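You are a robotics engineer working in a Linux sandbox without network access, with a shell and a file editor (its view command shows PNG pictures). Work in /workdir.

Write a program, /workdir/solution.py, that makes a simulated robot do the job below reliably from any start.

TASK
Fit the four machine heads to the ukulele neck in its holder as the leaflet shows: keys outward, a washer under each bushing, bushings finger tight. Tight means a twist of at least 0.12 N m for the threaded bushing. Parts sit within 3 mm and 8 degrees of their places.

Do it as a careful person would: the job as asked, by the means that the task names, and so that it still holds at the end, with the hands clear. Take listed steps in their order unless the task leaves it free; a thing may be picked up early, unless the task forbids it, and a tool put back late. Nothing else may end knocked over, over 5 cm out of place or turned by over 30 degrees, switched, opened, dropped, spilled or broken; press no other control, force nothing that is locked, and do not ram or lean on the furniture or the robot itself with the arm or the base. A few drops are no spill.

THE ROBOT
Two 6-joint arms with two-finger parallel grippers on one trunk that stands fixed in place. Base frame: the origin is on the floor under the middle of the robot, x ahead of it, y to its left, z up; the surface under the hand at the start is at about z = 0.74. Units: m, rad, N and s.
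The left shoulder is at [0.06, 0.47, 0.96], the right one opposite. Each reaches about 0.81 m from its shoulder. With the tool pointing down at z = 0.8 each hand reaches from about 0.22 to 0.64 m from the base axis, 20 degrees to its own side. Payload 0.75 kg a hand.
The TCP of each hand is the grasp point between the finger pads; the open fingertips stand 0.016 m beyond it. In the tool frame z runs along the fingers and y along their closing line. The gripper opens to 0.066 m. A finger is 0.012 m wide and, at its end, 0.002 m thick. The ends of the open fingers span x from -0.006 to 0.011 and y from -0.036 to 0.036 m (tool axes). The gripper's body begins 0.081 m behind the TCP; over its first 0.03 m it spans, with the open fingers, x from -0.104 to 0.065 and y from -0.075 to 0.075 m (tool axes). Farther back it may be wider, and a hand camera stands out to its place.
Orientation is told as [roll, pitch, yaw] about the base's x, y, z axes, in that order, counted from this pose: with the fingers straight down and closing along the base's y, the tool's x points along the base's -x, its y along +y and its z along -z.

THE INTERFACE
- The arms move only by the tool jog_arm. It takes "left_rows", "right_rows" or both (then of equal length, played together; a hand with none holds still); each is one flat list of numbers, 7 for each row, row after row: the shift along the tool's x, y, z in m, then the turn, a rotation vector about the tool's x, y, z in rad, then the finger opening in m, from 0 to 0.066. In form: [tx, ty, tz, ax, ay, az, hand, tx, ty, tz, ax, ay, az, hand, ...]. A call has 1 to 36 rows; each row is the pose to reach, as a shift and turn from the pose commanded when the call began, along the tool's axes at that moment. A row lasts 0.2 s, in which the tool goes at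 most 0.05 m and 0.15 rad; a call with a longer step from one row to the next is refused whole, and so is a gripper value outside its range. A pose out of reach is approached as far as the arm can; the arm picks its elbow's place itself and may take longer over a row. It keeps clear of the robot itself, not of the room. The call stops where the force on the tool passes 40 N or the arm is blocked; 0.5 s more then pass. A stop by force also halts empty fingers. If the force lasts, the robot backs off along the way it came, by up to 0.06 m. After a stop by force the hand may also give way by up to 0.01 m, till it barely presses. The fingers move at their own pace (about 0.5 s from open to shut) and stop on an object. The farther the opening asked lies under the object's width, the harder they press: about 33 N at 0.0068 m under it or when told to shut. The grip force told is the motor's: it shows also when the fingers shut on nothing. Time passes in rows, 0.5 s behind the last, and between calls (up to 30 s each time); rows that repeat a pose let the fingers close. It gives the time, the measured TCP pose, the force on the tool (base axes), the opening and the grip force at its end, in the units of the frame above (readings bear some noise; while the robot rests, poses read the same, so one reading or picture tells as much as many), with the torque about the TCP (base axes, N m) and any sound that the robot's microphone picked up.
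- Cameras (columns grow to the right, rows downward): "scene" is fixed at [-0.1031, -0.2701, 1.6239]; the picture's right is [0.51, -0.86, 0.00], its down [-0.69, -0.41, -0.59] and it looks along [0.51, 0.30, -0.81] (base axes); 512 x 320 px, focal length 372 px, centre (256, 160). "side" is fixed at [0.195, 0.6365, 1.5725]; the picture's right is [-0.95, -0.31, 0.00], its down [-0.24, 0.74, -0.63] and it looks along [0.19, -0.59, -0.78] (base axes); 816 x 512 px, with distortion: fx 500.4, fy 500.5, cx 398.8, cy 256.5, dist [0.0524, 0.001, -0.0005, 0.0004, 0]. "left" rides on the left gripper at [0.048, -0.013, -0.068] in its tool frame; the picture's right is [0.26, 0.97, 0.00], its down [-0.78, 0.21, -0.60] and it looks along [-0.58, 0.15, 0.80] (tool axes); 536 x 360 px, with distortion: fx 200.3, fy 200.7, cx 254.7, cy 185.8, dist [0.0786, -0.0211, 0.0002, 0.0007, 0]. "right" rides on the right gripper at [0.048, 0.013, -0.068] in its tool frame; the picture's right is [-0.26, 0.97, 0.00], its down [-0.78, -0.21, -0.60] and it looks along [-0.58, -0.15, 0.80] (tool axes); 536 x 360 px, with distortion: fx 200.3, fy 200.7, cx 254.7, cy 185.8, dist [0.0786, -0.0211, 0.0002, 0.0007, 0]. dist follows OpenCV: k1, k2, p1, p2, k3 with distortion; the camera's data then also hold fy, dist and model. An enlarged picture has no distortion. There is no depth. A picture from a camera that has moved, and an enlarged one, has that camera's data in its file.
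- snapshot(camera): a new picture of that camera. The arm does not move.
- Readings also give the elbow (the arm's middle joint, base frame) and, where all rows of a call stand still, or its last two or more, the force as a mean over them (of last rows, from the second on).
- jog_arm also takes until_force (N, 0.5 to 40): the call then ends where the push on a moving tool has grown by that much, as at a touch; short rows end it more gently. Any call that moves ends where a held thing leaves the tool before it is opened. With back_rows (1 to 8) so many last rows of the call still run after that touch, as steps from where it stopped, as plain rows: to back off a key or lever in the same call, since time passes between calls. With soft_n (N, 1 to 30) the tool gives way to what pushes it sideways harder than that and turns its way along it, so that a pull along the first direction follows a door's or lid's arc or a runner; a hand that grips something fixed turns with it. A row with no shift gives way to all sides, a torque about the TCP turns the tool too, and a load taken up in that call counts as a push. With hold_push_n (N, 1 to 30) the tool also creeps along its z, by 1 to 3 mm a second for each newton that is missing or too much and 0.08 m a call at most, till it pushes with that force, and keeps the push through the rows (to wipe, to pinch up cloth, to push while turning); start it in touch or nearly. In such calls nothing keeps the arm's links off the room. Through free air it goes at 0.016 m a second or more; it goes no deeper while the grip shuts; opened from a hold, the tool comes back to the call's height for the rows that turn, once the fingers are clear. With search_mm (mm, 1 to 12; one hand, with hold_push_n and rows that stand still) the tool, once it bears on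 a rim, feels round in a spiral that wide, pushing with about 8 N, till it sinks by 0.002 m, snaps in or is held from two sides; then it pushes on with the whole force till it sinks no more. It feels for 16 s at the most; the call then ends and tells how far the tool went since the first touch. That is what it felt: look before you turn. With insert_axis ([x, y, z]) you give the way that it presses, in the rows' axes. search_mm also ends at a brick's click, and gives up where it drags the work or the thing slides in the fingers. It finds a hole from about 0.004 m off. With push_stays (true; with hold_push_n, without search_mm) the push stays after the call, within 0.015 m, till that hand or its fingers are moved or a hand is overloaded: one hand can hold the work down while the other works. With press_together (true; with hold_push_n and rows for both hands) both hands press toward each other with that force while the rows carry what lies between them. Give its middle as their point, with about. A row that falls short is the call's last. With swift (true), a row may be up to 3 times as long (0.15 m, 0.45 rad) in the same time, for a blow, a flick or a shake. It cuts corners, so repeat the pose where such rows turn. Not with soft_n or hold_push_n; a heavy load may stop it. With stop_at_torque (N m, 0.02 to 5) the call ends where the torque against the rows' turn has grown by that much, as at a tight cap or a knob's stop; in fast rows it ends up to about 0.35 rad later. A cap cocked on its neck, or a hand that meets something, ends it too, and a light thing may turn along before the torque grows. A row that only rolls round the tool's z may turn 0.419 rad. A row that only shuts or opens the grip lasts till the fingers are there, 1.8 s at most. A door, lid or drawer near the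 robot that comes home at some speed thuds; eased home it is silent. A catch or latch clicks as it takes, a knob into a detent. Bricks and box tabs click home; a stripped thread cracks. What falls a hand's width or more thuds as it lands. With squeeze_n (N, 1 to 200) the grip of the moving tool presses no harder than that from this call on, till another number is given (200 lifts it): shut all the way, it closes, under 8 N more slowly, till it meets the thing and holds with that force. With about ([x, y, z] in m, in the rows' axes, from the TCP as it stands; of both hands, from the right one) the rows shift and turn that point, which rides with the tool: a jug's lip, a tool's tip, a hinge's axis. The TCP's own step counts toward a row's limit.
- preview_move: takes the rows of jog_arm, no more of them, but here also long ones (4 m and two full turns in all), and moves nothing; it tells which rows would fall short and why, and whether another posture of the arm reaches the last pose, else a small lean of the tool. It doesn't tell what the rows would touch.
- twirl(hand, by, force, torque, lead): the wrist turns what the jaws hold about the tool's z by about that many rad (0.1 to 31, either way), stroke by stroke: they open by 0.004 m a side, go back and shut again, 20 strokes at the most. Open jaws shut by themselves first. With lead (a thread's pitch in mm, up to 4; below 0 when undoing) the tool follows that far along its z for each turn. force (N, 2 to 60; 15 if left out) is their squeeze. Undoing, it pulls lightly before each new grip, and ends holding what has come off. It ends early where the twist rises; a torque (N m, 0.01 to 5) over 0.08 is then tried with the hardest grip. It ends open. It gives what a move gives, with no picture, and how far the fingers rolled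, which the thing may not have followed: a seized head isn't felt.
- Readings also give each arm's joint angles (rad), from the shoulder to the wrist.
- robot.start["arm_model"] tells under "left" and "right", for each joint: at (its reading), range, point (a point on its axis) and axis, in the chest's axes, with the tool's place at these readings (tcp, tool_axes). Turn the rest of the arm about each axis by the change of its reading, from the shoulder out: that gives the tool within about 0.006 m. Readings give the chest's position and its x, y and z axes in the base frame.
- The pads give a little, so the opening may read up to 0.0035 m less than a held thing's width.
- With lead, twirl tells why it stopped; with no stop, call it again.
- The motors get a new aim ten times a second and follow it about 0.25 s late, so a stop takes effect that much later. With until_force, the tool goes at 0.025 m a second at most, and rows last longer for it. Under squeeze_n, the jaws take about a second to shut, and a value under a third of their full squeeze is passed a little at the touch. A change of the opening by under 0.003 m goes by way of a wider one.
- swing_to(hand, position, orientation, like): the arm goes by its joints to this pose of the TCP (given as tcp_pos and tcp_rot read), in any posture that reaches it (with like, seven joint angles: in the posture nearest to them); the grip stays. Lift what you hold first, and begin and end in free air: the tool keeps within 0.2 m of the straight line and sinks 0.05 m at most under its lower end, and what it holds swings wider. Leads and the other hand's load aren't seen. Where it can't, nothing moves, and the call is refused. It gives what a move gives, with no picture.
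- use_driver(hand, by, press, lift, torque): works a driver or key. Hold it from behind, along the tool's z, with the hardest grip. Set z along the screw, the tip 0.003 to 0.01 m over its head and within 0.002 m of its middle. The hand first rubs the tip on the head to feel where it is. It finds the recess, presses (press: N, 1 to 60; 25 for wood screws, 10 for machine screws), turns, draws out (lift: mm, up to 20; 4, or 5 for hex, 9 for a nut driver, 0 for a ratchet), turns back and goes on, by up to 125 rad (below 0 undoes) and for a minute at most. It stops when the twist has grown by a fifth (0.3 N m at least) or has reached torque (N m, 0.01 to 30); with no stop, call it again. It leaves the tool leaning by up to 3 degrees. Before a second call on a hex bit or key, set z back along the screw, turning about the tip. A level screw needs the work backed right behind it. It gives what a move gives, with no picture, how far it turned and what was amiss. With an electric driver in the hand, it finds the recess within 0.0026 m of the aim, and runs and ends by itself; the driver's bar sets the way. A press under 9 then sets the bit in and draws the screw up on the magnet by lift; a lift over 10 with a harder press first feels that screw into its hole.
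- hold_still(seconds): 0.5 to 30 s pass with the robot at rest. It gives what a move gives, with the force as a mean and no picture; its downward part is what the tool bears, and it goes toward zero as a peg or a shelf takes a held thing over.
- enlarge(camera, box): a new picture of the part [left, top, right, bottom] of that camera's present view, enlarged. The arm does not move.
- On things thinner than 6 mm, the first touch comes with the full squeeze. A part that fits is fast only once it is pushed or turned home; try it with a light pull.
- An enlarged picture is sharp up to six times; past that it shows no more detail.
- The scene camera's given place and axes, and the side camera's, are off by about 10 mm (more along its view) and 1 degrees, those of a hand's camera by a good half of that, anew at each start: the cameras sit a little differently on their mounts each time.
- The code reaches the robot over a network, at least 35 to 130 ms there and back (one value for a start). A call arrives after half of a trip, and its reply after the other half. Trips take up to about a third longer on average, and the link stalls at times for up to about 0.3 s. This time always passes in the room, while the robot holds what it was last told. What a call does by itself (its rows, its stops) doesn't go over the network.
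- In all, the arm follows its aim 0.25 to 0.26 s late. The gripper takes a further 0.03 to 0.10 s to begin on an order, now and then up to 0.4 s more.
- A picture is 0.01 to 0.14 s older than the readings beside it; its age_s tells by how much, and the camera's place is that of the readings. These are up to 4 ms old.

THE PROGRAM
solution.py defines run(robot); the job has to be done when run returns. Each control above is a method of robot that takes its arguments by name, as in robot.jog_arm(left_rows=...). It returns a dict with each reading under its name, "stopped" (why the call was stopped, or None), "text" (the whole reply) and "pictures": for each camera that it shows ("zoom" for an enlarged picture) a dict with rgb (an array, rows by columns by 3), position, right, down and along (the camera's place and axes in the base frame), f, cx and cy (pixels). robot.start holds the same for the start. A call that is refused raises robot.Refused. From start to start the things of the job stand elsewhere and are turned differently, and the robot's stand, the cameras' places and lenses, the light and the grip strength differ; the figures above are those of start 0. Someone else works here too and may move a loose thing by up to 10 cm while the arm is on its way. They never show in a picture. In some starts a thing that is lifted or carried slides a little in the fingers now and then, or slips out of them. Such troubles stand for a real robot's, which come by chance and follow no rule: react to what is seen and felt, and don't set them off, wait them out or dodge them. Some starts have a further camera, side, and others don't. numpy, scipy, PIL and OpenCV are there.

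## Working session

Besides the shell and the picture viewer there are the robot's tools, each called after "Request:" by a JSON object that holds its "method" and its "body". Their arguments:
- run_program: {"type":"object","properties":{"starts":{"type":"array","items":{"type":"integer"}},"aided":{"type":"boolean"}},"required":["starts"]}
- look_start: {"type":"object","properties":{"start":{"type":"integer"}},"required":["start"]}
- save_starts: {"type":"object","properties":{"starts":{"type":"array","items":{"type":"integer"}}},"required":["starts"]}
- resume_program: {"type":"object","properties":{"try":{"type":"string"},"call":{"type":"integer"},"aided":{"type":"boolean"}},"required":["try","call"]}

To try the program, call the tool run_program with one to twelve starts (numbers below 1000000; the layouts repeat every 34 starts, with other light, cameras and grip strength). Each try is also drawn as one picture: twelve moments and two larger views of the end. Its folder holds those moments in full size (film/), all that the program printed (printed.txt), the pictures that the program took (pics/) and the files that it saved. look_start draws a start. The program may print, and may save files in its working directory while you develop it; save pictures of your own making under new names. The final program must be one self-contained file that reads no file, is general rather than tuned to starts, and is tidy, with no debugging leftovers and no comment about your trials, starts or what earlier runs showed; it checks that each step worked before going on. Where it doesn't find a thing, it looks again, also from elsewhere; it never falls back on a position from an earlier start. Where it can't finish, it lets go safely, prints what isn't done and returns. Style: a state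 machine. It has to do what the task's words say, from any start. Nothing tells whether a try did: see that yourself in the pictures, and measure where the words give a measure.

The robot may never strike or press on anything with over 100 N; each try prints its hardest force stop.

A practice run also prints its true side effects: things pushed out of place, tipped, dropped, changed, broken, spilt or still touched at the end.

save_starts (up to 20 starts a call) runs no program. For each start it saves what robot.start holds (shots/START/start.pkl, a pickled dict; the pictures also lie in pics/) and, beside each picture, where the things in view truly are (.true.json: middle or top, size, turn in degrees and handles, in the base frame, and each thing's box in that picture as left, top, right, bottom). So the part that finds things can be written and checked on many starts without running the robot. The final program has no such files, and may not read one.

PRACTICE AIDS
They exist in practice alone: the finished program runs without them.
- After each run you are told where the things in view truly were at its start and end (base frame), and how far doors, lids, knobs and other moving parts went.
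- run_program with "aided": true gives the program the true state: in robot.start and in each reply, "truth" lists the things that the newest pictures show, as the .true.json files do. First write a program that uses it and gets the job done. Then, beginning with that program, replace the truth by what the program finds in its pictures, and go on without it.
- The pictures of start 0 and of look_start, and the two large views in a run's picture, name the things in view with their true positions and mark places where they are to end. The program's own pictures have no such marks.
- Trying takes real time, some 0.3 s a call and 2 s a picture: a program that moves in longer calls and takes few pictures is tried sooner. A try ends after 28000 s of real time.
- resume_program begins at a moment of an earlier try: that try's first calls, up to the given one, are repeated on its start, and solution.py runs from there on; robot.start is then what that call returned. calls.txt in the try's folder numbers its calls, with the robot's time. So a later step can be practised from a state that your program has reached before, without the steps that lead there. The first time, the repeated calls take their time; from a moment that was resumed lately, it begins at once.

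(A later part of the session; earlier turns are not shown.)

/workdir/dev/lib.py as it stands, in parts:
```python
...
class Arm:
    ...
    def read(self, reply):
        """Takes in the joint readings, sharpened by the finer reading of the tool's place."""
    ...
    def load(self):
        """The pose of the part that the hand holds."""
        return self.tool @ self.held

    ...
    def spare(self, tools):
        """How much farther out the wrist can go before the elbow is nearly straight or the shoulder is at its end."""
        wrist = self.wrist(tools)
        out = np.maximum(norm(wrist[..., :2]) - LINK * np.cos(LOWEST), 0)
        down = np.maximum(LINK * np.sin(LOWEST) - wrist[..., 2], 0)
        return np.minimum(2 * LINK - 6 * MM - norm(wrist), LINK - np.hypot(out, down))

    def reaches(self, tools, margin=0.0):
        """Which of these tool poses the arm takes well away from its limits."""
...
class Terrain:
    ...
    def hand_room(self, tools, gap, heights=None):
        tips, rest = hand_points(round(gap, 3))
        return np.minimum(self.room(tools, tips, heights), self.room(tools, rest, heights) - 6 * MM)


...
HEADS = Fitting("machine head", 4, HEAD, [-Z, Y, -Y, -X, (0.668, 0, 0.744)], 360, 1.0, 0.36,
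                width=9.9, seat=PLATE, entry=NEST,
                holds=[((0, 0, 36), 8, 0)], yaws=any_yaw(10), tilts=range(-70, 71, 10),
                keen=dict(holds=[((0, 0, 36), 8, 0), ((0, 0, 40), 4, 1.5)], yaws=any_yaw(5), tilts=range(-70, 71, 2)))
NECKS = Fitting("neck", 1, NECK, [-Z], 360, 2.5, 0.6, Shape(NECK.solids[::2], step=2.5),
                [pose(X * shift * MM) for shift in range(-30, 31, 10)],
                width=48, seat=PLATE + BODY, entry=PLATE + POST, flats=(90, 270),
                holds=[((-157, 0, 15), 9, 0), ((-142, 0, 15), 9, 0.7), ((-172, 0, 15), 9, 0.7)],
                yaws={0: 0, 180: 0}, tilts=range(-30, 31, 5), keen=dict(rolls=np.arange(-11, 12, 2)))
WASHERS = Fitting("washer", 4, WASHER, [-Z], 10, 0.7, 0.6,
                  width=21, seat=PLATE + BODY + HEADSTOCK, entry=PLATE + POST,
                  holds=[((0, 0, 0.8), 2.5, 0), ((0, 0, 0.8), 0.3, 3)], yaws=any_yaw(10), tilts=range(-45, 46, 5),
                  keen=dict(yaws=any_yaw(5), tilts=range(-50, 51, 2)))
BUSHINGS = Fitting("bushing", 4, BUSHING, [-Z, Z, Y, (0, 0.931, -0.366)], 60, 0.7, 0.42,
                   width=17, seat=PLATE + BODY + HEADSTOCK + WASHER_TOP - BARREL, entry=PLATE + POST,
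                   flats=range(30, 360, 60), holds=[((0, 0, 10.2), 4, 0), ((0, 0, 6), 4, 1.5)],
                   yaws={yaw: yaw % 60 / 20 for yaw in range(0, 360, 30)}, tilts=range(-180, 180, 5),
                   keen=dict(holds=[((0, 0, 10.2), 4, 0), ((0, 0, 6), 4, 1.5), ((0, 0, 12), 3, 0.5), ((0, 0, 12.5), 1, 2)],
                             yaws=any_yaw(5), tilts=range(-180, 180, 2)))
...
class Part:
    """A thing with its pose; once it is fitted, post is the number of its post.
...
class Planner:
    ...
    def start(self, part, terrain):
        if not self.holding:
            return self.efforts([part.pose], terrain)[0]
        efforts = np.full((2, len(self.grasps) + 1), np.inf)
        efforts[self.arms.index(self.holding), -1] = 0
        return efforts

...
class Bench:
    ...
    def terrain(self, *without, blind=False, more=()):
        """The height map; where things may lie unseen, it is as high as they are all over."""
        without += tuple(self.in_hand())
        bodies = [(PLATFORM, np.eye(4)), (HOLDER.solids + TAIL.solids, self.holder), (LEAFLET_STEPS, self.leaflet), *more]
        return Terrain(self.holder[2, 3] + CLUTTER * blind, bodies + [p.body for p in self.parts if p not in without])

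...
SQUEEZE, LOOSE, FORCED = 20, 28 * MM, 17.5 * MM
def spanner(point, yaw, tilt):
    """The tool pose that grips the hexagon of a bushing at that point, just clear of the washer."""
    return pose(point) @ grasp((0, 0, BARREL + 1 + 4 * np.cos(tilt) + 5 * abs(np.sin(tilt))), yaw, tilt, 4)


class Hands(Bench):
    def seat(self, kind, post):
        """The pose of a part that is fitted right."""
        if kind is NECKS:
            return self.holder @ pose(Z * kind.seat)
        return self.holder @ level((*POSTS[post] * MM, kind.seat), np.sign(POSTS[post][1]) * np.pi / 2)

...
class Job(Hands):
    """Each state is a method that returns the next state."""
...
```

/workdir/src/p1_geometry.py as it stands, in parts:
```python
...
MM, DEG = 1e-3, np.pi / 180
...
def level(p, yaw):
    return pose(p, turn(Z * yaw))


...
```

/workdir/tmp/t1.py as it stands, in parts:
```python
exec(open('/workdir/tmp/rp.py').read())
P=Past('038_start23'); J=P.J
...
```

```bash
cd /workdir; cat > tmp/t2.py <<'E'
exec(open('/workdir/tmp/rp.py').read())
st=pickle.load(open('/workdir/shots/5/start.pkl','rb'))
class R: start=st
J=Job(R)
def setup(hx,lx,lyaw=-86.3,hz=0.7396):
    J.holder=level((hx*MM,0.023,hz),-89.5*DEG); J.leaflet=level((lx*MM,0.124,hz),lyaw*DEG); J.parts=[]
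    for kind in (HEADS,NECKS,WASHERS):
        for k in range(kind.count):
            p=Part(kind,J.seat(kind,k)); p.post=k; J.parts.append(p)
setup(556,690)
np.set_printoptions(linewidth=250)
for post,arm in ((0,J.arms[1]),(2,J.arms[0])):
    print('post',post,J.seat(BUSHINGS,post)[:3,3],arm.side)
    T=J.terrain(*(o for o in J.parts if o.kind.small and o.post==post))
    yaws=np.arange(-30,131,10)*(1 if post==0 else -1)
    print('yaw  ',' '.join('%9d'%y for y in yaws))
    for tilt in range(25,66,5):
        tools=np.array([spanner(J.seat(BUSHINGS,post)[:3,3],y*DEG,tilt*DEG) for y in yaws])
        sp=arm.spare(tools); room=np.min([T.hand_room(tools,g,T.fine) for g in (LOOSE,BUSHINGS.width)],0)
        r=arm.reaches(tools,0); r2=arm.reaches(tools,-0.006)
        print('%3d  '%tilt,' '.join('%4.0f/%3.0f%s'%(a*1000,max(b*1000,-99),' ' if c else '*' if d else 'x') for a,b,c,d in zip(sp,room,r,r2)))
E
python3 tmp/t2.py; grep -h "\] chi" runs/*_start{73,107,141}/log.txt | sed 's/.*)\] //' ; python3 - <<'E'
import json,glob
for f in glob.glob('/workdir/shots/5/pics/*.true.json')[:4]:
    for t in json.load(open(f)):
        if 'leaflet' in t['name'] or 'holder' in t['name']: print(f[-22:],t)
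E
```

```text
post 0 [ 0.58 -0.    0.78] right
yaw         -30       -20       -10         0        10        20        30        40        50        60        70        80        90       100       110       120       130
 25    -78/  3x  -64/  3x  -51/  3x  -39/  3x  -29/  3x  -21/  3x  -16/  3x  -14/  3x  -15/  3x  -19/  3x  -26/  3x  -35/  3x  -46/  3x  -59/  3x  -73/  3x  -87/  3x -102/  3x
 30    -76/  3x  -59/  3x  -43/  3x  -29/  3x  -17/  3x   -7/  3x   -1/  3x    1/  3*    0/  3*   -5/  3x  -13/  3x  -24/  3x  -37/  3x  -53/  3x  -69/  3x  -87/  3x -105/  3x
 35    -75/  3x  -55/  3x  -36/  3x  -20/  3x   -6/  3x    5/  3*   12/  3    15/  3    14/  3     8/  3    -1/  3x  -14/  3x  -30/  3x  -48/  3x  -67/  3x  -87/  3x -108/  3x
 40    -75/  3x  -52/  3x  -31/  3x  -12/  3x    4/  3*   16/  3    24/  3    28/  3    26/  2    20/  3     9/  3    -6/  3x  -24/  3x  -44/  3x  -66/  3x  -89/  3x -112/  3x
 45    -75/  3x  -51/  3x  -27/  3x   -6/  3x   11/  3    25/  3    34/  3    38/  3    36/  0    29/  3    17/  3     1/  3*  -19/  3x  -41/  3x  -66/  3x  -91/  3x -116/  3x
 50    -77/  3x  -50/  1x  -25/  1x   -2/  3x   17/  1    32/  1    42/  3*   46/ -2*   44/ -2*   36/  3*   23/  3     6/  3*  -16/  3x  -40/  3x  -66/  3x  -94/  3x -121/  3x
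 55    -80/  3x  -51/ -3x  -25/ -3x   -0/  3x   20/ -3x   36/ -3x   47/  3x   51/ -5x   49/ -5x   41/  3x   27/  3x    8/  3   -15/  3x  -41/  3x  -69/  3x  -97/  3x -126/  3x
 60    -84/ -2x  -54/ -8x  -26/ -8x   -0/  3x   21/ -8x   38/ -8x   49/  3x   53/ -7x   51/ -7x   43/  3x   28/  3x    9/  3x  -15/  3x  -43/  3x  -72/  3x -102/  3x -132/  3x
 65    -88/ -8x  -58/-12x  -29/-12x   -2/  3x   20/-12x   37/-12x   48/  3x   53/-10x   51/-10x   42/  3x   27/  3x    7/  3x  -18/  3x  -46/  3x  -76/  3x -108/  3x -139/  3x
post 2 [0.58 0.05 0.78] left
yaw          30        20        10         0       -10       -20       -30       -40       -50       -60       -70       -80       -90      -100      -110      -120      -130
 25    -44/  3x  -29/  3x  -16/  3x   -5/  3x    4/  3*   11/  3    15/  3    17/  3    15/  3    10/  3     3/  3*   -7/  3x  -19/  3x  -32/  3x  -46/  3x  -61/  3x  -76/  3x
 30    -41/  3x  -24/  3x   -8/  3x    6/  3*   17/  3    25/  3    30/  3    32/  3    30/  3    24/  3    15/  3     3/  3*  -11/  3x  -27/  3x  -44/  3x  -62/  3x  -80/  3x
 35    -39/  3x  -19/  3x   -1/  3x   15/  3    28/  3    38/  3    44/  3    46/  3    43/  3    36/  3    26/  3    12/  3    -5/  3x  -23/  3x  -43/  3x  -63/  3x  -84/  3x
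 40    -38/  3x  -16/  3x    5/  3*   23/  3    38/  3    49/  3    56/  3    58/  3    55/  2    47/  3    35/  3    19/  3     1/  3*  -20/  3x  -43/  3x  -66/  3x  -88/  3x
 45    -38/  3x  -14/  3x    9/  3    29/  3    45/  3    58/  3    65/  3*   67/  3*   64/  0*   56/  1    42/  1    25/  1     4/  1*  -19/  1x  -43/  3x  -69/  3x  -93/  3x
 50    -40/  3x  -14/  1x   11/  1    33/  3    51/  1*   64/  1x   72/  3x   75/ -2x   71/ -8x   62/ -8x   47/ -8*   29/ -8     6/ -8   -19/ -8x  -45/  3x  -72/  3x  -99/  3x
 55    -43/  3x  -15/ -3x   11/ -3    34/  3x   54/ -3x   68/ -3x   76/  3x   79/ -5x   75/-16x   65/-16x   50/-16x   30/-16x    6/-16   -20/-16x  -48/  3x  -77/  3x -105/  3x
 60    -46/ -2x  -17/ -8x   10/ -8x   34/  3x   54/ -8x   69/ -8x   78/  1x   80/ -7x   76/-25x   66/-25x   50/-25x   29/-25x    5/-25x  -23/-25x  -53/ -1x  -83/  1x -112/ -2x
 65    -52/ -8x  -22/-12x    6/-12x   31/  3x   52/-12x   67/-12x   76/ -3x   78/-10x   74/-34x   64/-34x   48/-34x   26/-34x    1/-34x  -28/-34x  -58/ -6x  -89/ -3x -119/-38x
[556.67  23.54 738.95] mm [  0.     0.   -89.49] deg [692.42 124.05 739.41] mm [  0.     0.   -84.53] deg
[555.79  23.91 740.45] mm [  0.     0.   -89.51] deg [691.87 124.53 740.59] mm [  0.     0.   -84.53] deg
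[555.74  23.23 739.64] mm [  0.     0.   -89.46] deg [698.16 123.95 739.79] mm [  0.     0.   -86.32] degTraceback (most recent call last):
  File "<stdin>", line 4, in <module>
TypeError: string indices must be integers, not 'str'
```

```bash
cd /workdir && ls && cat src/p8_job.py
```

```text
build.py
dev
pics
runs
shots
solution.py
src
src_ctx10
src_ctx11
src_ctx12a
src_ctx4
src_ctx5
src_ctx7
src_ctx8
start0
tmp
# ---------------------------------------------------------------------------------------------
# Handling: what one hand does with one part
# ---------------------------------------------------------------------------------------------

# For turning a bushing: the squeeze, the opening between strokes, and the opening that shows
# that the hexagon has stood still and forced the fingers apart, which takes over 0.2 N m.
SQUEEZE, LOOSE, FORCED = 20, 28 * MM, 17.5 * MM


def spanner(point, yaw, tilt):
    """The tool pose that grips the hexagon of a bushing at that point, just clear of the washer."""
    return pose(point) @ grasp((0, 0, BARREL + 1 + 4 * np.cos(tilt) + 5 * abs(np.sin(tilt))), yaw, tilt, 4)


class Hands(Bench):
    def seat(self, kind, post):
        """The pose of a part that is fitted right."""
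        if kind is NECKS:
            return self.holder @ pose(Z * kind.seat)
        return self.holder @ level((*POSTS[post] * MM, kind.seat), np.sign(POSTS[post][1]) * np.pi / 2)

    def askew(self, kind, post):
        """The parts that lie at a post but don't sit right."""
        return [part for part in self.loose(kind)
                if part not in self.in_hand() and norm((part.pose - self.seat(kind, post))[:2, 3]) < 0.015]

    def assembly(self, *without):
        return [part.body for part in self.parts if part.post is not None and part not in without]

    # Looking

    def check_hold(self, arm, steady=False):
        """Measures how the part sits in the fingers. If it has to be steady, it must not have turned."""
        kind, tool, load = arm.part.kind, arm.tool, arm.load
        if not arm.holds:
            raise Setback(f"the {kind.name} isn't felt in the fingers")
        if kind.flats and arm.gap < kind.width + 0.5 * MM:
            flat = max((load[:3, :3] @ flat for flat in kind.flats), key=tool[:3, 1].dot)
            load = turned(load, swing(flat, tool[:3, 1]), carry(tool, PAD))
        view = arm.look(carry(load, kind.shape.middle + (kind.shape.corners - kind.shape.middle) * 1.5))
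        slides = sorted(itertools.product((0, -4, 4), (0, 4, 8, -4), (0, -15, 15, -35, 35)),
                        key=lambda slide: norm(slide * np.array([4, 4, 1])))
        guesses = (shifted(turned(load, turn(tool[:3, 1] * angle * DEG * (1 if kind.small else 0.15)), carry(tool, PAD)),
                           tool[:3, :3] @ [x, 0, z] * MM) for x, z, angle in slides)
        spread = [2 * MM, 1 * MM, 1.5 * MM, 1 * DEG, 4 * DEG, 3 * DEG]
        reaches = [2.5, 2, 1.5, 1, 0.7, 0.5, 0.5] if kind.small else [5, 4, 3, 2, 1.5, 1, 1]
        fit = best_fit(view, kind.shape, guesses, 0.5, spread, reaches, tool[:3, :3])
        log('inhand', kind.name, 'merit %.2f' % fit.merit, arm.gap, fmt(inverse(arm.load) @ fit.pose)); snap('inhand', view, (kind.shape, fit.pose))  #dev
        if fit.merit < 0.36:
            raise Setback(f"the {kind.name} isn't seen in the fingers")
        change, arm.held = norm(six(inverse(arm.load) @ fit.pose)[3:]), inverse(tool) @ fit.pose
        if steady and change > 6 * DEG:
            raise Setback(f"the {kind.name} has turned in the fingers")

    def look_past(self, arm, points):
        """A view of some points, in which the part in the hand counts as standing in the way."""
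        view = arm.look(points)
        view.blockers += [(arm.part.kind.shape.solids, arm.load)] if arm.part else []
        return view

    def sight_seat(self, arm, kind, post):
        """Where the camera sees a part's seat to be, and a close view of it."""
        seat, reaches = self.seat(kind, post), [3, 2, 1.5, 1, 0.7, 0.5, 0.5]
        if arm.part:
            self.check_hold(arm, steady=True)
        view = self.look_past(arm, carry(seat, around(0.045)))
        neck, head = self.fitted(NECKS), self.fitted(HEADS, post)
        shape, M = (HOLDER, self.holder) if kind is HEADS else (NECK, neck.pose)
        held = view.blockers[:]
        view.blockers += self.assembly(neck) + [(HEAD.solids, seat)] * (kind is HEADS and not arm.part)
        fit = Fit([view], shape, M, [1.5 * MM] * 3 + [0.4 * DEG] * 3, [4] + reaches)
        log('base', 'merit %.2f len %.2f' % (fit.merit, fit.length), fmt(inverse(M) @ fit.pose)); snap('base', view, (shape, fit.pose))  #dev
        seat, seen = (carry(fit.pose @ inverse(M), seat[:3, 3]), True) if fit.merit > 0.3 else (seat[:3, 3], False)
        if kind is HEADS:
            view.blockers = held + self.assembly(head) + [(HOLDER.solids[:1], fit.pose)]
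        else:
            view = self.look_past(arm, seat + np.vstack([around(0.014), around(0.007) + Z * kind.entry]))
            guess = pose(seat + Z * (kind.entry - POST * MM))
            top = Fit([view], POST_TOP, guess, [1 * MM, 1 * MM, 0.1 * MM] + [0.1 * DEG] * 3,
                      [3, 2.5, 2, 1.5, 1, 0.7, 0.5, 0.4])
            log('post', 'merit %.2f len %.3f' % (top.merit, top.length), (top.pose - guess)[:3, 3] * 1000); snap('post', view, (POST_TOP, top.pose))  #dev
            if top.merit > (0.3 if seen else 0.55):
                seat, seen = seat + (top.pose - guess)[:3, 3], True
            view.blockers.append(([prism(ring(4.95), 36, POST)], top.pose))
        if not seen:
            raise Setback(f"the {kind.name}'s place isn't seen")
        return seat, view

    def sight_fitted(self, arm, part, post):
        """Looks for a part at a post. Returns its pose and its offset from its seat, or None."""
        kind = part.kind
        seat, view = self.sight_seat(arm, kind, post)
        yaw = heading((part.pose if kind is BUSHINGS else self.seat(kind, post))[:, 0])
        heights = np.clip(part.pose[2, 3] - self.seat(kind, post)[2, 3], 0, 7 * MM), 0, 3 * MM, 6 * MM
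        guesses = (level(seat + Z * height, yaw + spin * DEG) for height in heights
                   for spin in ((0, 20, -20) if kind is BUSHINGS else (0,)))
        fit = best_fit(view, kind.shape, guesses, 0.58, [1 * MM] * 2 + [3 * MM, 2 * DEG, 2 * DEG, 10 * DEG],
                       [3, 2.5, 2, 1.5, 1, 0.7, 0.5])
        offset = fit.pose[:3, 3] - seat
        log('fitted', kind.name, post, 'merit %.2f' % fit.merit, offset * 1000, 'lean %.1f yaw %.1f' % (lean(fit.pose) / DEG, wrap(heading(fit.pose[:, 0]) - yaw) / DEG)); snap('fitted', view, (kind.shape, fit.pose))  #dev
        return (fit.pose, offset) if fit.merit > kind.least * 0.9 else None

    def judge(self, arm, part, post):
        """Looks whether a part sits right at a post, and notes it. Tells if it is seen there at all."""
        kind, seen = part.kind, self.sight_fitted(arm, part, post)
        if seen:
            M, offset = seen
            sits = norm(offset[:2]) < 2.5 * MM and offset[2] < (8.5 if kind is BUSHINGS else 2.2) * MM and lean(M) < 5 * DEG
            part.pose, part.post = pose(self.seat(kind, post)[:3, 3] + offset, M[:3, :3]), post if sits else None
            part.tight = part.tight and sits and offset[2] < 1.5 * MM
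        return bool(seen)

    # Picking up and putting down

    def lookout(self, arm, goal):
        """The tool pose, a little short of a grasp and not much tilted, from which the camera sees the whole part."""
        steep = max(0.0, np.arcsin(-goal[2, 0]) - 32 * DEG)
        tool = goal @ turned(np.eye(4), turn(Y * steep), -Z * arm.chain.hand)
        tool[2, 3] = goal[2, 3] + 0.04
        room = self.terrain().hand_room(tool, arm.opening) if steep else np.inf
        return arm.within_reach(shifted(tool, Z * max(0.0, 0.015 - room)))

    def pick_up(self, arm, part, grip, opening):
        kind = part.kind
        self.use(arm)
        arm.grip(opening, squeeze_n=200)
        for _ in range(3):
            expected = part.pose @ grip
            self.travel(arm, self.lookout(arm, expected), blind=norm(arm.tool[:3, 3] - part.middle) > 0.12)
            if not (self.examine(arm, part) or self.second_look(part, [arm])):
                self.parts.remove(part)
                raise Setback(f"the {kind.name} is no longer there")
            goal, terrain = part.pose @ grip, self.terrain(part)
            planned, needed = effort(arm, np.array([expected, goal]), (opening, kind.width), terrain, 11 * MM)
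            if np.isinf(needed) or needed > min(planned, 20) + 3.5:
                raise Setback(f"the {kind.name} doesn't lie as it seemed to")
            if norm((goal - expected)[:3, 3]) < 5 * MM:
                break
        if norm((arm.tool - goal)[:2, 3]) > 0.012:
            self.travel(arm, shifted(goal, Z * 0.04))
        # Where the fingertips have next to no room, they feel for the ground.
        above = 2.5 * MM * (kind is WASHERS and terrain.hand_room(goal, kind.width, terrain.heights) < 1.5 * MM)
        arm.move(shifted(goal, Z * 0.02), shifted(goal, Z * above), pace=0.008)
        arm.hover(carry(goal, PAD), PAD, 0.7 * MM, above, 1.0 * MM, 10)
        if above:
            arm.sink(PAD, 5 * MM)
        arm.grip(0.0)
        log('gap', arm.gap, fmt(inverse(goal) @ arm.tool))  #dev
        if not kind.spans(arm.gap):
            self.parts.remove(part)
            if 0.5 * MM < arm.gap < 3 * MM:
                # A washer caught by its faces is tipped, so that it falls flat and isn't left on its edge.
                arm.move(shifted(arm.tool @ turned(np.eye(4), turn(X * 14 * DEG), PAD), Z * 6 * MM), pace=0.005)
            arm.grip(opening)
            raise Setback(f"the fingers missed the {kind.name}")
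        arm.part, arm.held, arm.picked_at = part, inverse(arm.tool) @ part.pose, goal
        arm.held[1, 3] -= carry(arm.held, carry(grip, PAD))[1]
        arm.lift(0.02)
        self.check_hold(arm)

    def bring(self, arm, goal, height, pace=0.008, **options):
        """Moves the held part in a straight line to some height over a pose."""
        arm.move(shifted(goal, Z * height) @ inverse(arm.held), pace=pace, **options)

    def carry_over(self, arm, goal, height):
        self.use(arm)
        self.travel(arm, shifted(goal, Z * height) @ inverse(arm.held))

    def let_go(self, arm):
        part = arm.part
        part.pose, arm.part = arm.load, None
        arm.grip(part.kind.opening)
        arm.lift(0.025, 0.008)
        return part

    def put_down(self, arm, goal):
        kind = arm.part.kind
        self.carry_over(arm, goal, 0.03)
        self.bring(arm, goal, 0.012)
        self.check_hold(arm, steady=True)
        if kind is WASHERS:
            board, view = self.loose(BOARDS)[0], self.look_past(arm, carry(goal, around(0.07)))
            view.blockers += self.blockers(arm.part)
            fit = Fit([view], BOARD, board.pose, [2 * MM] * 2 + [1 * MM, 0.004, 0.004, 0.02], [4, 3, 2, 1.5, 1, 0.7, 0.7])
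            log('board', 'merit %.2f' % fit.merit, fmt(inverse(board.pose) @ fit.pose)); snap('board', view, (BOARD, fit.pose))  #dev
            if fit.merit > 0.3:
                goal = pose((fit.pose @ inverse(board.pose) @ goal)[:3, 3], goal[:3, :3])
        self.bring(arm, goal, 2.5 * MM, 0.005)
        arm.hover(goal[:3, 3], arm.held[:3, 3], 0.8 * MM, 2 * MM, 1 * MM, 8)
        arm.sink(arm.held[:3, 3], 3.5 * MM)
        log('down', fmt(inverse(goal) @ arm.load))  #dev
        self.let_go(arm).pose = goal

    def put_back(self, arm):
        """Lets go, low over the place that it came from, of a part whose pose in the fingers isn't known."""
        if arm.gap > 1 * MM:
            self.travel(arm, shifted(arm.picked_at, Z * 0.04))
            arm.move(shifted(arm.picked_at, Z * 0.006), pace=0.005, learn=0)
        self.parts.remove(self.let_go(arm))

    # Fitting

    def enter(self, arm, goal, post):
        """Brings the held part past the entry of its place; returns its seat as seen."""
        kind = arm.part.kind
        self.carry_over(arm, goal, kind.entry + 0.025)
        for attempt in range(12):
            if attempt % 3 == 0:
                self.bring(arm, goal, kind.entry + (8 if kind is HEADS else 16) * MM)
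                spin = turn(Z * (0, 0, 2.5, -2.5)[attempt // 3] * DEG)
                seat = pose(self.sight_seat(arm, kind, post)[0], spin @ goal[:3, :3])
            aim = shifted(seat, (attempt > 1) * 0.6 * MM * np.array([np.cos(2.4 * attempt), np.sin(2.4 * attempt), 0]))
            self.bring(arm, aim, kind.entry + 3 * MM, 0.005)
            arm.hover(aim[:3, 3] + Z * kind.entry, arm.held[:3, 3], 0.35 * MM, 2.5 * MM)
            before = (arm.load - seat)[:3, 3] * 1000; J = arm.levers(arm.held[:3, 3]); before[:2] -= J[:2, 1] / J[2, 1] * (before[2] - kind.entry * 1000)  #dev
            arm.sink(arm.held[:3, 3], 10 * MM)
            log('SUNK', kind.name, arm.side, post, attempt, 'tilt %.0f' % (np.arccos(-arm.tool[2, 2]) / DEG), before, (arm.load - seat)[:3, 3] * 1000, 'in' if arm.load[2, 3] - seat[2, 3] < kind.entry - 3.2 * MM else 'BLOCKED')  #dev
            if arm.load[2, 3] - seat[2, 3] < kind.entry - 3.2 * MM:
                return seat
            arm.lift(0.011, 0.004)
        raise Setback(f"the {kind.name} doesn't go in")

    def fit_part(self, arm, goal, post):
        kind = arm.part.kind
        seat = self.enter(arm, goal, post)
        if kind is WASHERS:
            # It is let go well centred, for the bushing to pass through, with the fingertips just clear.
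            height = 2 * MM - carry(inverse(arm.held), hand_points(round(kind.width, 3))[0])[:, 2].min()
            self.bring(arm, seat, height, 0.005)
            arm.hover(seat[:3, 3] + Z * height, arm.held[:3, 3], 0.8 * MM)
            seat[:3, 3] = self.sight_seat(arm, kind, post)[0]
            arm.hover(seat[:3, 3] + Z * height, arm.held[:3, 3], 0.3 * MM, height=1.2 * MM)
        elif kind is BUSHINGS:
            self.bring(arm, seat, 4.5 * MM, 0.003, learn=0)
        log('release', (arm.load - seat)[:3, 3] * 1000)  #dev
        part = self.let_go(arm)
        part.pose = shifted(self.seat(kind, post), Z * 6 * MM * (kind is BUSHINGS))
        part.pose[:3, :3] = goal[:3, :3]
        self.parts.remove(part)
        if self.judge(arm, part, post):
            self.parts.append(part)
        if part.post is None:
            raise Setback(f"the {kind.name} doesn't sit right")

    def watch_neck(self, watcher):
        """Takes a camera to where it sees the headstock over the holder, clear of the hand that brings the neck."""
        point = self.seat(NECKS, 0)[:3, 3] + Z * 0.02
        tools = self.vantages(watcher, point, (0.2, 0.24), (14,), range(-40, 41, 10), range(0, 50, 5))
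        tools = tools[(tools[:, :3, 3] - point) @ self.holder[:3, 0] > 0.04]
        if not len(tools):
            raise Setback(f"the {watcher.side} hand can't watch the neck")
        self.out.add(watcher)
        watcher.grip(WIDE)
        self.travel(watcher, tools[tools[:, 2, 2].argmin()], blind=True)

    def sight_neck(self, watcher, guess):
        """The neck's pose, as a camera sees it over the holder, or None."""
        view = watcher.look(np.vstack([carry(guess, NECK.solids[0].corners), carry(self.holder, HOLDER.solids[1].corners)]))
< truncated lines 276-340 >
...elf.terrain(*(other for other in self.parts if other.kind.small and other.post == part.post))
        costs = np.array([effort(arm, tools, (LOOSE, BUSHINGS.width), terrain, 3 * MM) for arm in self.arms])
        costs = sum(np.roll(costs if abs(k) < 4 else np.minimum(costs, 20), k, axis=2) for k in range(-4, 5))
        if np.isinf(costs.min()):
            raise Setback("no hand has room to turn the bushing")
        arm, tilt, yaw = np.unravel_index(costs.argmin(), costs.shape)
        log('SPANNER', part.post, self.arms[arm].side, 'tilt', tilts[tilt] / DEG, 'yaw', yaws[yaw] / DEG, 'cost %.1f' % (costs.min() / 9))  #dev
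        return self.arms[arm], yaws[yaw], tilts[tilt]

    def screw_down(self, part):
        """Turns a bushing, stroke by stroke, until it stands still on its seat and forces the fingers apart."""
        arm, middle, tilt = self.room_to_turn(part)
        point, yaw, heights, forced = part.pose[:3, 3], middle, [], False

        def swing_round(to, opening, **options):
            nonlocal yaw
            yaws = np.linspace(yaw, to, int(abs(to - yaw) / (6.1 * DEG)) + 2)[1:]
            joints = arm.path([spanner(point, y, tilt) for y in yaws], 0.04)
            joints = [arm.command - arm.lead] * 2 * (opening != arm.opening) + joints + joints[-1:]
            arm.drive(joints, [opening] * len(joints), **options)
            yaw = to

        self.use(arm)
        arm.grip(LOOSE)
        self.travel(arm, shifted(spanner(point, yaw, tilt), Z * 0.03))
        while True:
            seen = self.sight_fitted(arm, part, part.post)
            if not seen:
                raise Setback("the bushing isn't seen on its post")
            point, height = seen[0][:3, 3], seen[1][2]
            part.pose = level(self.seat(BUSHINGS, part.post)[:3, 3] + Z * height, heading(seen[0][:, 0]))
            if forced and height < 1.3 * MM:
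                break
            if len(heights) > 2 and heights[-3] - height < 0.8 * MM:
                raise Setback("the bushing doesn't go down")
            start = middle + 35 * DEG - (middle + 35 * DEG - heading(part.pose[:, 0])) % (60 * DEG)
            if not heights:
                arm.move(spanner(point, yaw, tilt), pace=0.008)
            heights, forced = heights + [height], False
            for _ in range(7):
                swing_round(start, LOOSE)
                arm.hover(carry(spanner(point, yaw, tilt), PAD), PAD, 1.2 * MM, height=0.9 * MM, tries=6)
                for end in (middle, middle - 30 * DEG):
                    if end < yaw:
                        swing_round(end, 0.0, learn=0, squeeze_n=SQUEEZE)
                        log('  stroke', 'gap %.1f' % (arm.gap * 1000), 'torque', _rec.last[arm.side + '_torque'][2], (carry(arm.tool, PAD) - carry(spanner(point, yaw, tilt), PAD)) * 1000, _rec.last.get('sound', '')) #dev
                        forced = arm.gap > FORCED
                    if forced:
                        break
                if forced:
                    break
                part.pose = turned(part.pose, turn(Z * (yaw - start)), part.pose[:3, 3])
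                point, start = point - Z * (start - yaw) / (2 * np.pi) * MM, middle + 30 * DEG
            swing_round(middle, LOOSE)
        part.tight = True
        arm.lift(0.03)


# ---------------------------------------------------------------------------------------------
# The job, as a state machine
# ---------------------------------------------------------------------------------------------

State = enum.Enum("State", "CALIBRATE SURVEY CHOOSE PICK PLACE TIGHTEN INSPECT INSPECT_NECK RECOVER GIVE_UP FINISH")
# So many setbacks and regrasps may follow one another without a part getting fitted.
PATIENCE = 12


class Job(Hands):
    """Each state is a method that returns the next state."""

    def __init__(self, robot):
        super().__init__(robot)
        self.calibrated, self.move, self.inspected = False, None, HEADS
        self.tries, self.setbacks, self.best = 0, 0, 0

    def slack_bushings(self):
        return [part for part in self.parts if part.kind is BUSHINGS and part.post is not None and not part.tight]

    def stage(self):
        """The kind of part whose turn it is."""
        return next((kind for kind in FITTINGS if self.open_posts(kind)), None)

    def next_move(self, kind):
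        """The best move that keeps all margins or, if there is none, that cuts into them."""
        return self.plan(kind, 0.0) or self.plan(kind, 6 * MM)

    def plan(self, kind, slack):
        """The best move toward the open post that is hardest to get at."""
        planner, options = Planner(self.arms, kind, self.setbacks, slack), []
        every = {part: planner.start(part, self.terrain(part)) for part in self.in_hand() or self.loose(kind)}
        for post in self.open_posts(kind):
            yaws = np.arange(0, 360 if kind in (WASHERS, BUSHINGS) else 1, 10) * DEG
            goals = [self.seat(kind, post) @ level((0, 0, 0), yaw) for yaw in yaws]
            terrain = self.terrain(*self.loose(NECKS)) if kind is NECKS else self.terrain(self.fitted(HEADS, post))
            raised = shifted(np.array(goals), Z * 6 * MM * (kind in (WASHERS, BUSHINGS)))
            options.append((2 * planner.efforts(raised, terrain), goals, post))
        stops = between = None
        for final, goals, post in sorted(options, key=lambda option: -option[0][..., :-1].min()):
            # A part that lies askew at a post has to be taken off before any other goes there.
            askew = self.askew(kind, post)
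            starts = {part: start for part, start in every.items() if not askew or part in askew}
            if not starts:
                continue
            move = planner.best(starts, goals, post, final + (0 if kind is self.stage() else np.inf))
            if move.cost > final.min() + 7:
                if stops is None:
                    steepest = max(lean(planner.holding.load if planner.holding else part.pose) for part in every)
                    stops = self.stops(kind, steepest + 50 * DEG)
                    if stops:
                        risk = self.edge_risk(stops) * (kind is not WASHERS)
                        between = planner.efforts(stops, self.terrain()) + risk[:, None, None]
                if stops:
                    move = min(move, planner.detour(starts, stops, between, final), key=lambda move: move.cost)
            if np.isfinite(move.cost):
                return move
        return None

    def stranded(self):
        """The loose parts that no hand could grip once the heads and the neck are in the way."""
        if self.fitted(NECKS):
            return []
        parts, fitted = [], []
        for loose, fixed in ((HEADS, HEADS), (BUSHINGS, NECKS)):
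            fitted += [(fixed.shape.solids, self.seat(fixed, post)) for post in range(fixed.count)]
            terrain = self.terrain(*(part for part in self.parts if part.kind is not BOARDS), more=fitted)
            planner = Planner(self.arms, loose)
            parts += [part for part in self.loose(loose) if np.isinf(planner.start(part, terrain).min())]
        return parts

    def keen_move(self, parts):
        """The best grasp of one of some parts that are hard to get at, with the fingers just wide enough."""
        moves = []
        for part, arm in itertools.product(parts, self.arms):
            kind, (grips, costs) = part.kind, part.kind.keen_grasps
            costs = costs + effort(arm, part.pose @ grips, (kind.narrow, kind.width), self.terrain(part), 8 * MM)
            costs += 0.1 * self.setbacks * np.random.default_rng(self.setbacks).random(len(costs))
            moves.append(Move(costs.min(), part, arm, grips[costs.argmin()], kind.narrow))
        return min((move for move in moves if np.isfinite(move.cost)), key=lambda move: move.cost, default=None)

    def do_calibrate(self):
        self.calibrate()
        self.calibrated = True
        return State.SURVEY

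    def do_survey(self):
        self.survey()
        return State.CHOOSE

    def do_choose(self):
        """Chooses the next step, in the leaflet's order."""
        kind = self.stage()
        if self.slack_bushings():
            return State.TIGHTEN
        if kind is not self.inspected and kind is not WASHERS:
            return State.INSPECT
        if kind is None:
            return State.FINISH
        if not self.loose(kind):
            raise Setback(f"no {kind.name} was found")
        if self.in_hand():
            self.move = self.next_move(self.in_hand()[0].kind)
        else:
            self.move = self.keen_move(self.stranded()) or self.next_move(kind) or self.keen_move(self.loose(kind))
        if self.move is None:
            for arm in self.arms:
                if arm.part:
                    self.put_back(arm)
            self.parts = [part for part in self.parts if part not in self.loose(kind)]
            raise Setback(f"no {kind.name} can be taken to its place")
        m = self.move; log('PLAN', m.part.kind.name, m.arm.side, 'post', m.post, 'cost %.1f' % m.cost, 'held' if m.arm.part else 'from %s lean %.0f tilt %.0f' % (m.part.middle * 1000, lean(m.part.pose) / DEG, np.arccos(-(m.part.pose @ m.grip)[2, 2]) / DEG), 'KEEN' if m.goal is None else 'to %s lean %.0f' % (m.goal[:3, 3] * 1000, lean(m.goal) / DEG))  #dev
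        return State.PLACE if self.in_hand() else State.PICK

    def do_pick(self):
        self.pick_up(self.move.arm, self.move.part, self.move.grip, self.move.opening)
        return State.CHOOSE

    def do_place(self):
        """Fits the held part, or puts it down to be gripped anew."""
        _, part, arm, _, _, goal, post = self.move
        if post is None:
            self.tries += 1
            self.put_down(arm, goal)
        elif part.kind is NECKS:
            self.fit_neck(arm, goal)
        else:
            self.fit_part(arm, goal, post)
        return State.CHOOSE

    def do_tighten(self):
        self.screw_down(self.slack_bushings()[0])
        return State.CHOOSE

    def do_inspect(self):
        """Looks at what is uppermost at each post, and whether a lost part has landed there."""
        doubts = []
        for post in range(4):
            for kind in (BUSHINGS, WASHERS) if self.fitted(NECKS) else (HEADS,):
                part = self.fitted(kind, post) or next(iter(self.askew(kind, post)), None)
                if part or kind is self.stage() and self.missing([kind]):
                    doubts.append((part or Part(kind, self.seat(kind, post)), post))
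                if part:
                    break
        arm = self.arms[0]
        self.use(arm)
        arm.grip(WIDE)
        point = self.holder[:3, 3] + Z * 0.04
        tools = self.vantages(arm, point, (0.17,), (18,), range(-90, 91, 15), range(5, 41, 5))
        for tool in varied(arm, tools, 3):
            self.travel(arm, tool, blind=True)
            for part, post in doubts[:]:
                known = part in self.parts
                with contextlib.suppress(Setback):
                    if self.judge(arm, part, post) and (part.post is not None or not known):
                        doubts.remove((part, post))
                        self.parts += [part] * (not known)
            if not any(part in self.parts for part, _ in doubts):
                break
        self.parts = [part for part in self.parts if (part, part.post) not in doubts]
        self.inspected = self.stage()
        return State.SURVEY if self.inspected and self.missing([self.inspected]) else State.CHOOSE

    def do_inspect_neck(self):
        """Looks whether a neck that is lost, or seemed askew, sits on the heads after all."""
        watcher, neck = self.arms[1], Part(NECKS, self.seat(NECKS, 0))
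        self.use(watcher)
        self.watch_neck(watcher)
        seen = self.judge_neck(watcher, neck)
        self.parts = [part for part in self.parts if part.kind is not NECKS] + [neck] * seen
        return State.CHOOSE if seen else State.INSPECT

    def do_recover(self):
        """Takes the hands out of the work, and finds out what they hold."""
        for arm in self.arms:
            if arm not in self.out:
                continue
            # Fingers that lose their part down in the work may shut on something else.
            if arm.part and not arm.holds and self.terrain().hand_room(arm.tool, arm.gap) < 15 * MM:
                self.parts.remove(self.let_go(arm))
            if not arm.part and arm.opening < 0.02:
                arm.grip(min(arm.gap + 0.012, WIDE))
            if not arm.part or arm.gap > 1 * MM:
                arm.lift(np.clip(0.86 - arm.tool[2, 3], 0.005, 0.045), 0.008)
            if arm.part:
                try:
                    self.check_hold(arm)
                except Setback:
                    self.put_back(arm)
        if not self.calibrated:
            return State.CALIBRATE
        if self.in_hand():
            return State.CHOOSE
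        if self.missing([BOARDS]):
            return State.SURVEY
        kind = self.stage() or BUSHINGS
        if self.missing([kind]) or self.slack_bushings() or any(self.askew(kind, post) for post in self.open_posts(kind)):
            return State.INSPECT_NECK if kind is NECKS else State.INSPECT
        return State.CHOOSE

    def do_give_up(self):
        for arm in self.arms:
            if arm.part:
                self.put_back(arm)
        return State.FINISH

    def do_finish(self):
        for arm in self.arms:
            if not arm.part and arm.opening < 0.02:
                arm.grip(LOOSE)
            self.park(arm)

    def run(self):
        state = State.CALIBRATE
        for _ in range(1000):
            log('STATE', state.name, 'time', _rec.time, 'cpu %.0f' % time.process_time())  #dev
            try:
                state = getattr(self, "do_" + state.name.lower())()
            except (Setback, ValueError) as setback:
                print(f"{state.name.capitalize().replace('_', ' ')}: {setback}.")
                log('SETBACK', setback)  #dev
                self.tries, self.setbacks = self.tries + 1, self.setbacks + 1
                state = {State.GIVE_UP: State.FINISH, State.FINISH: None}.get(state, State.RECOVER)
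            done = sum((part.post is not None) + part.tight for part in self.parts)
            if done > self.best:
                self.best, self.tries = done, 0
            if state is None:
                break
            if self.tries > PATIENCE and state is not State.FINISH:
                state = State.GIVE_UP
        left = [f"{kind.name}: {len(self.open_posts(kind))} not fitted" for kind in FITTINGS if self.open_posts(kind)]
        left += [f"bushing: {len(self.slack_bushings())} not tight"] * bool(self.slack_bushings())
        print("Not done - " + "; ".join(left) + "." if left else "Done: all parts are fitted and the bushings are tight.")


def run(robot):
    Job(robot).run()
```

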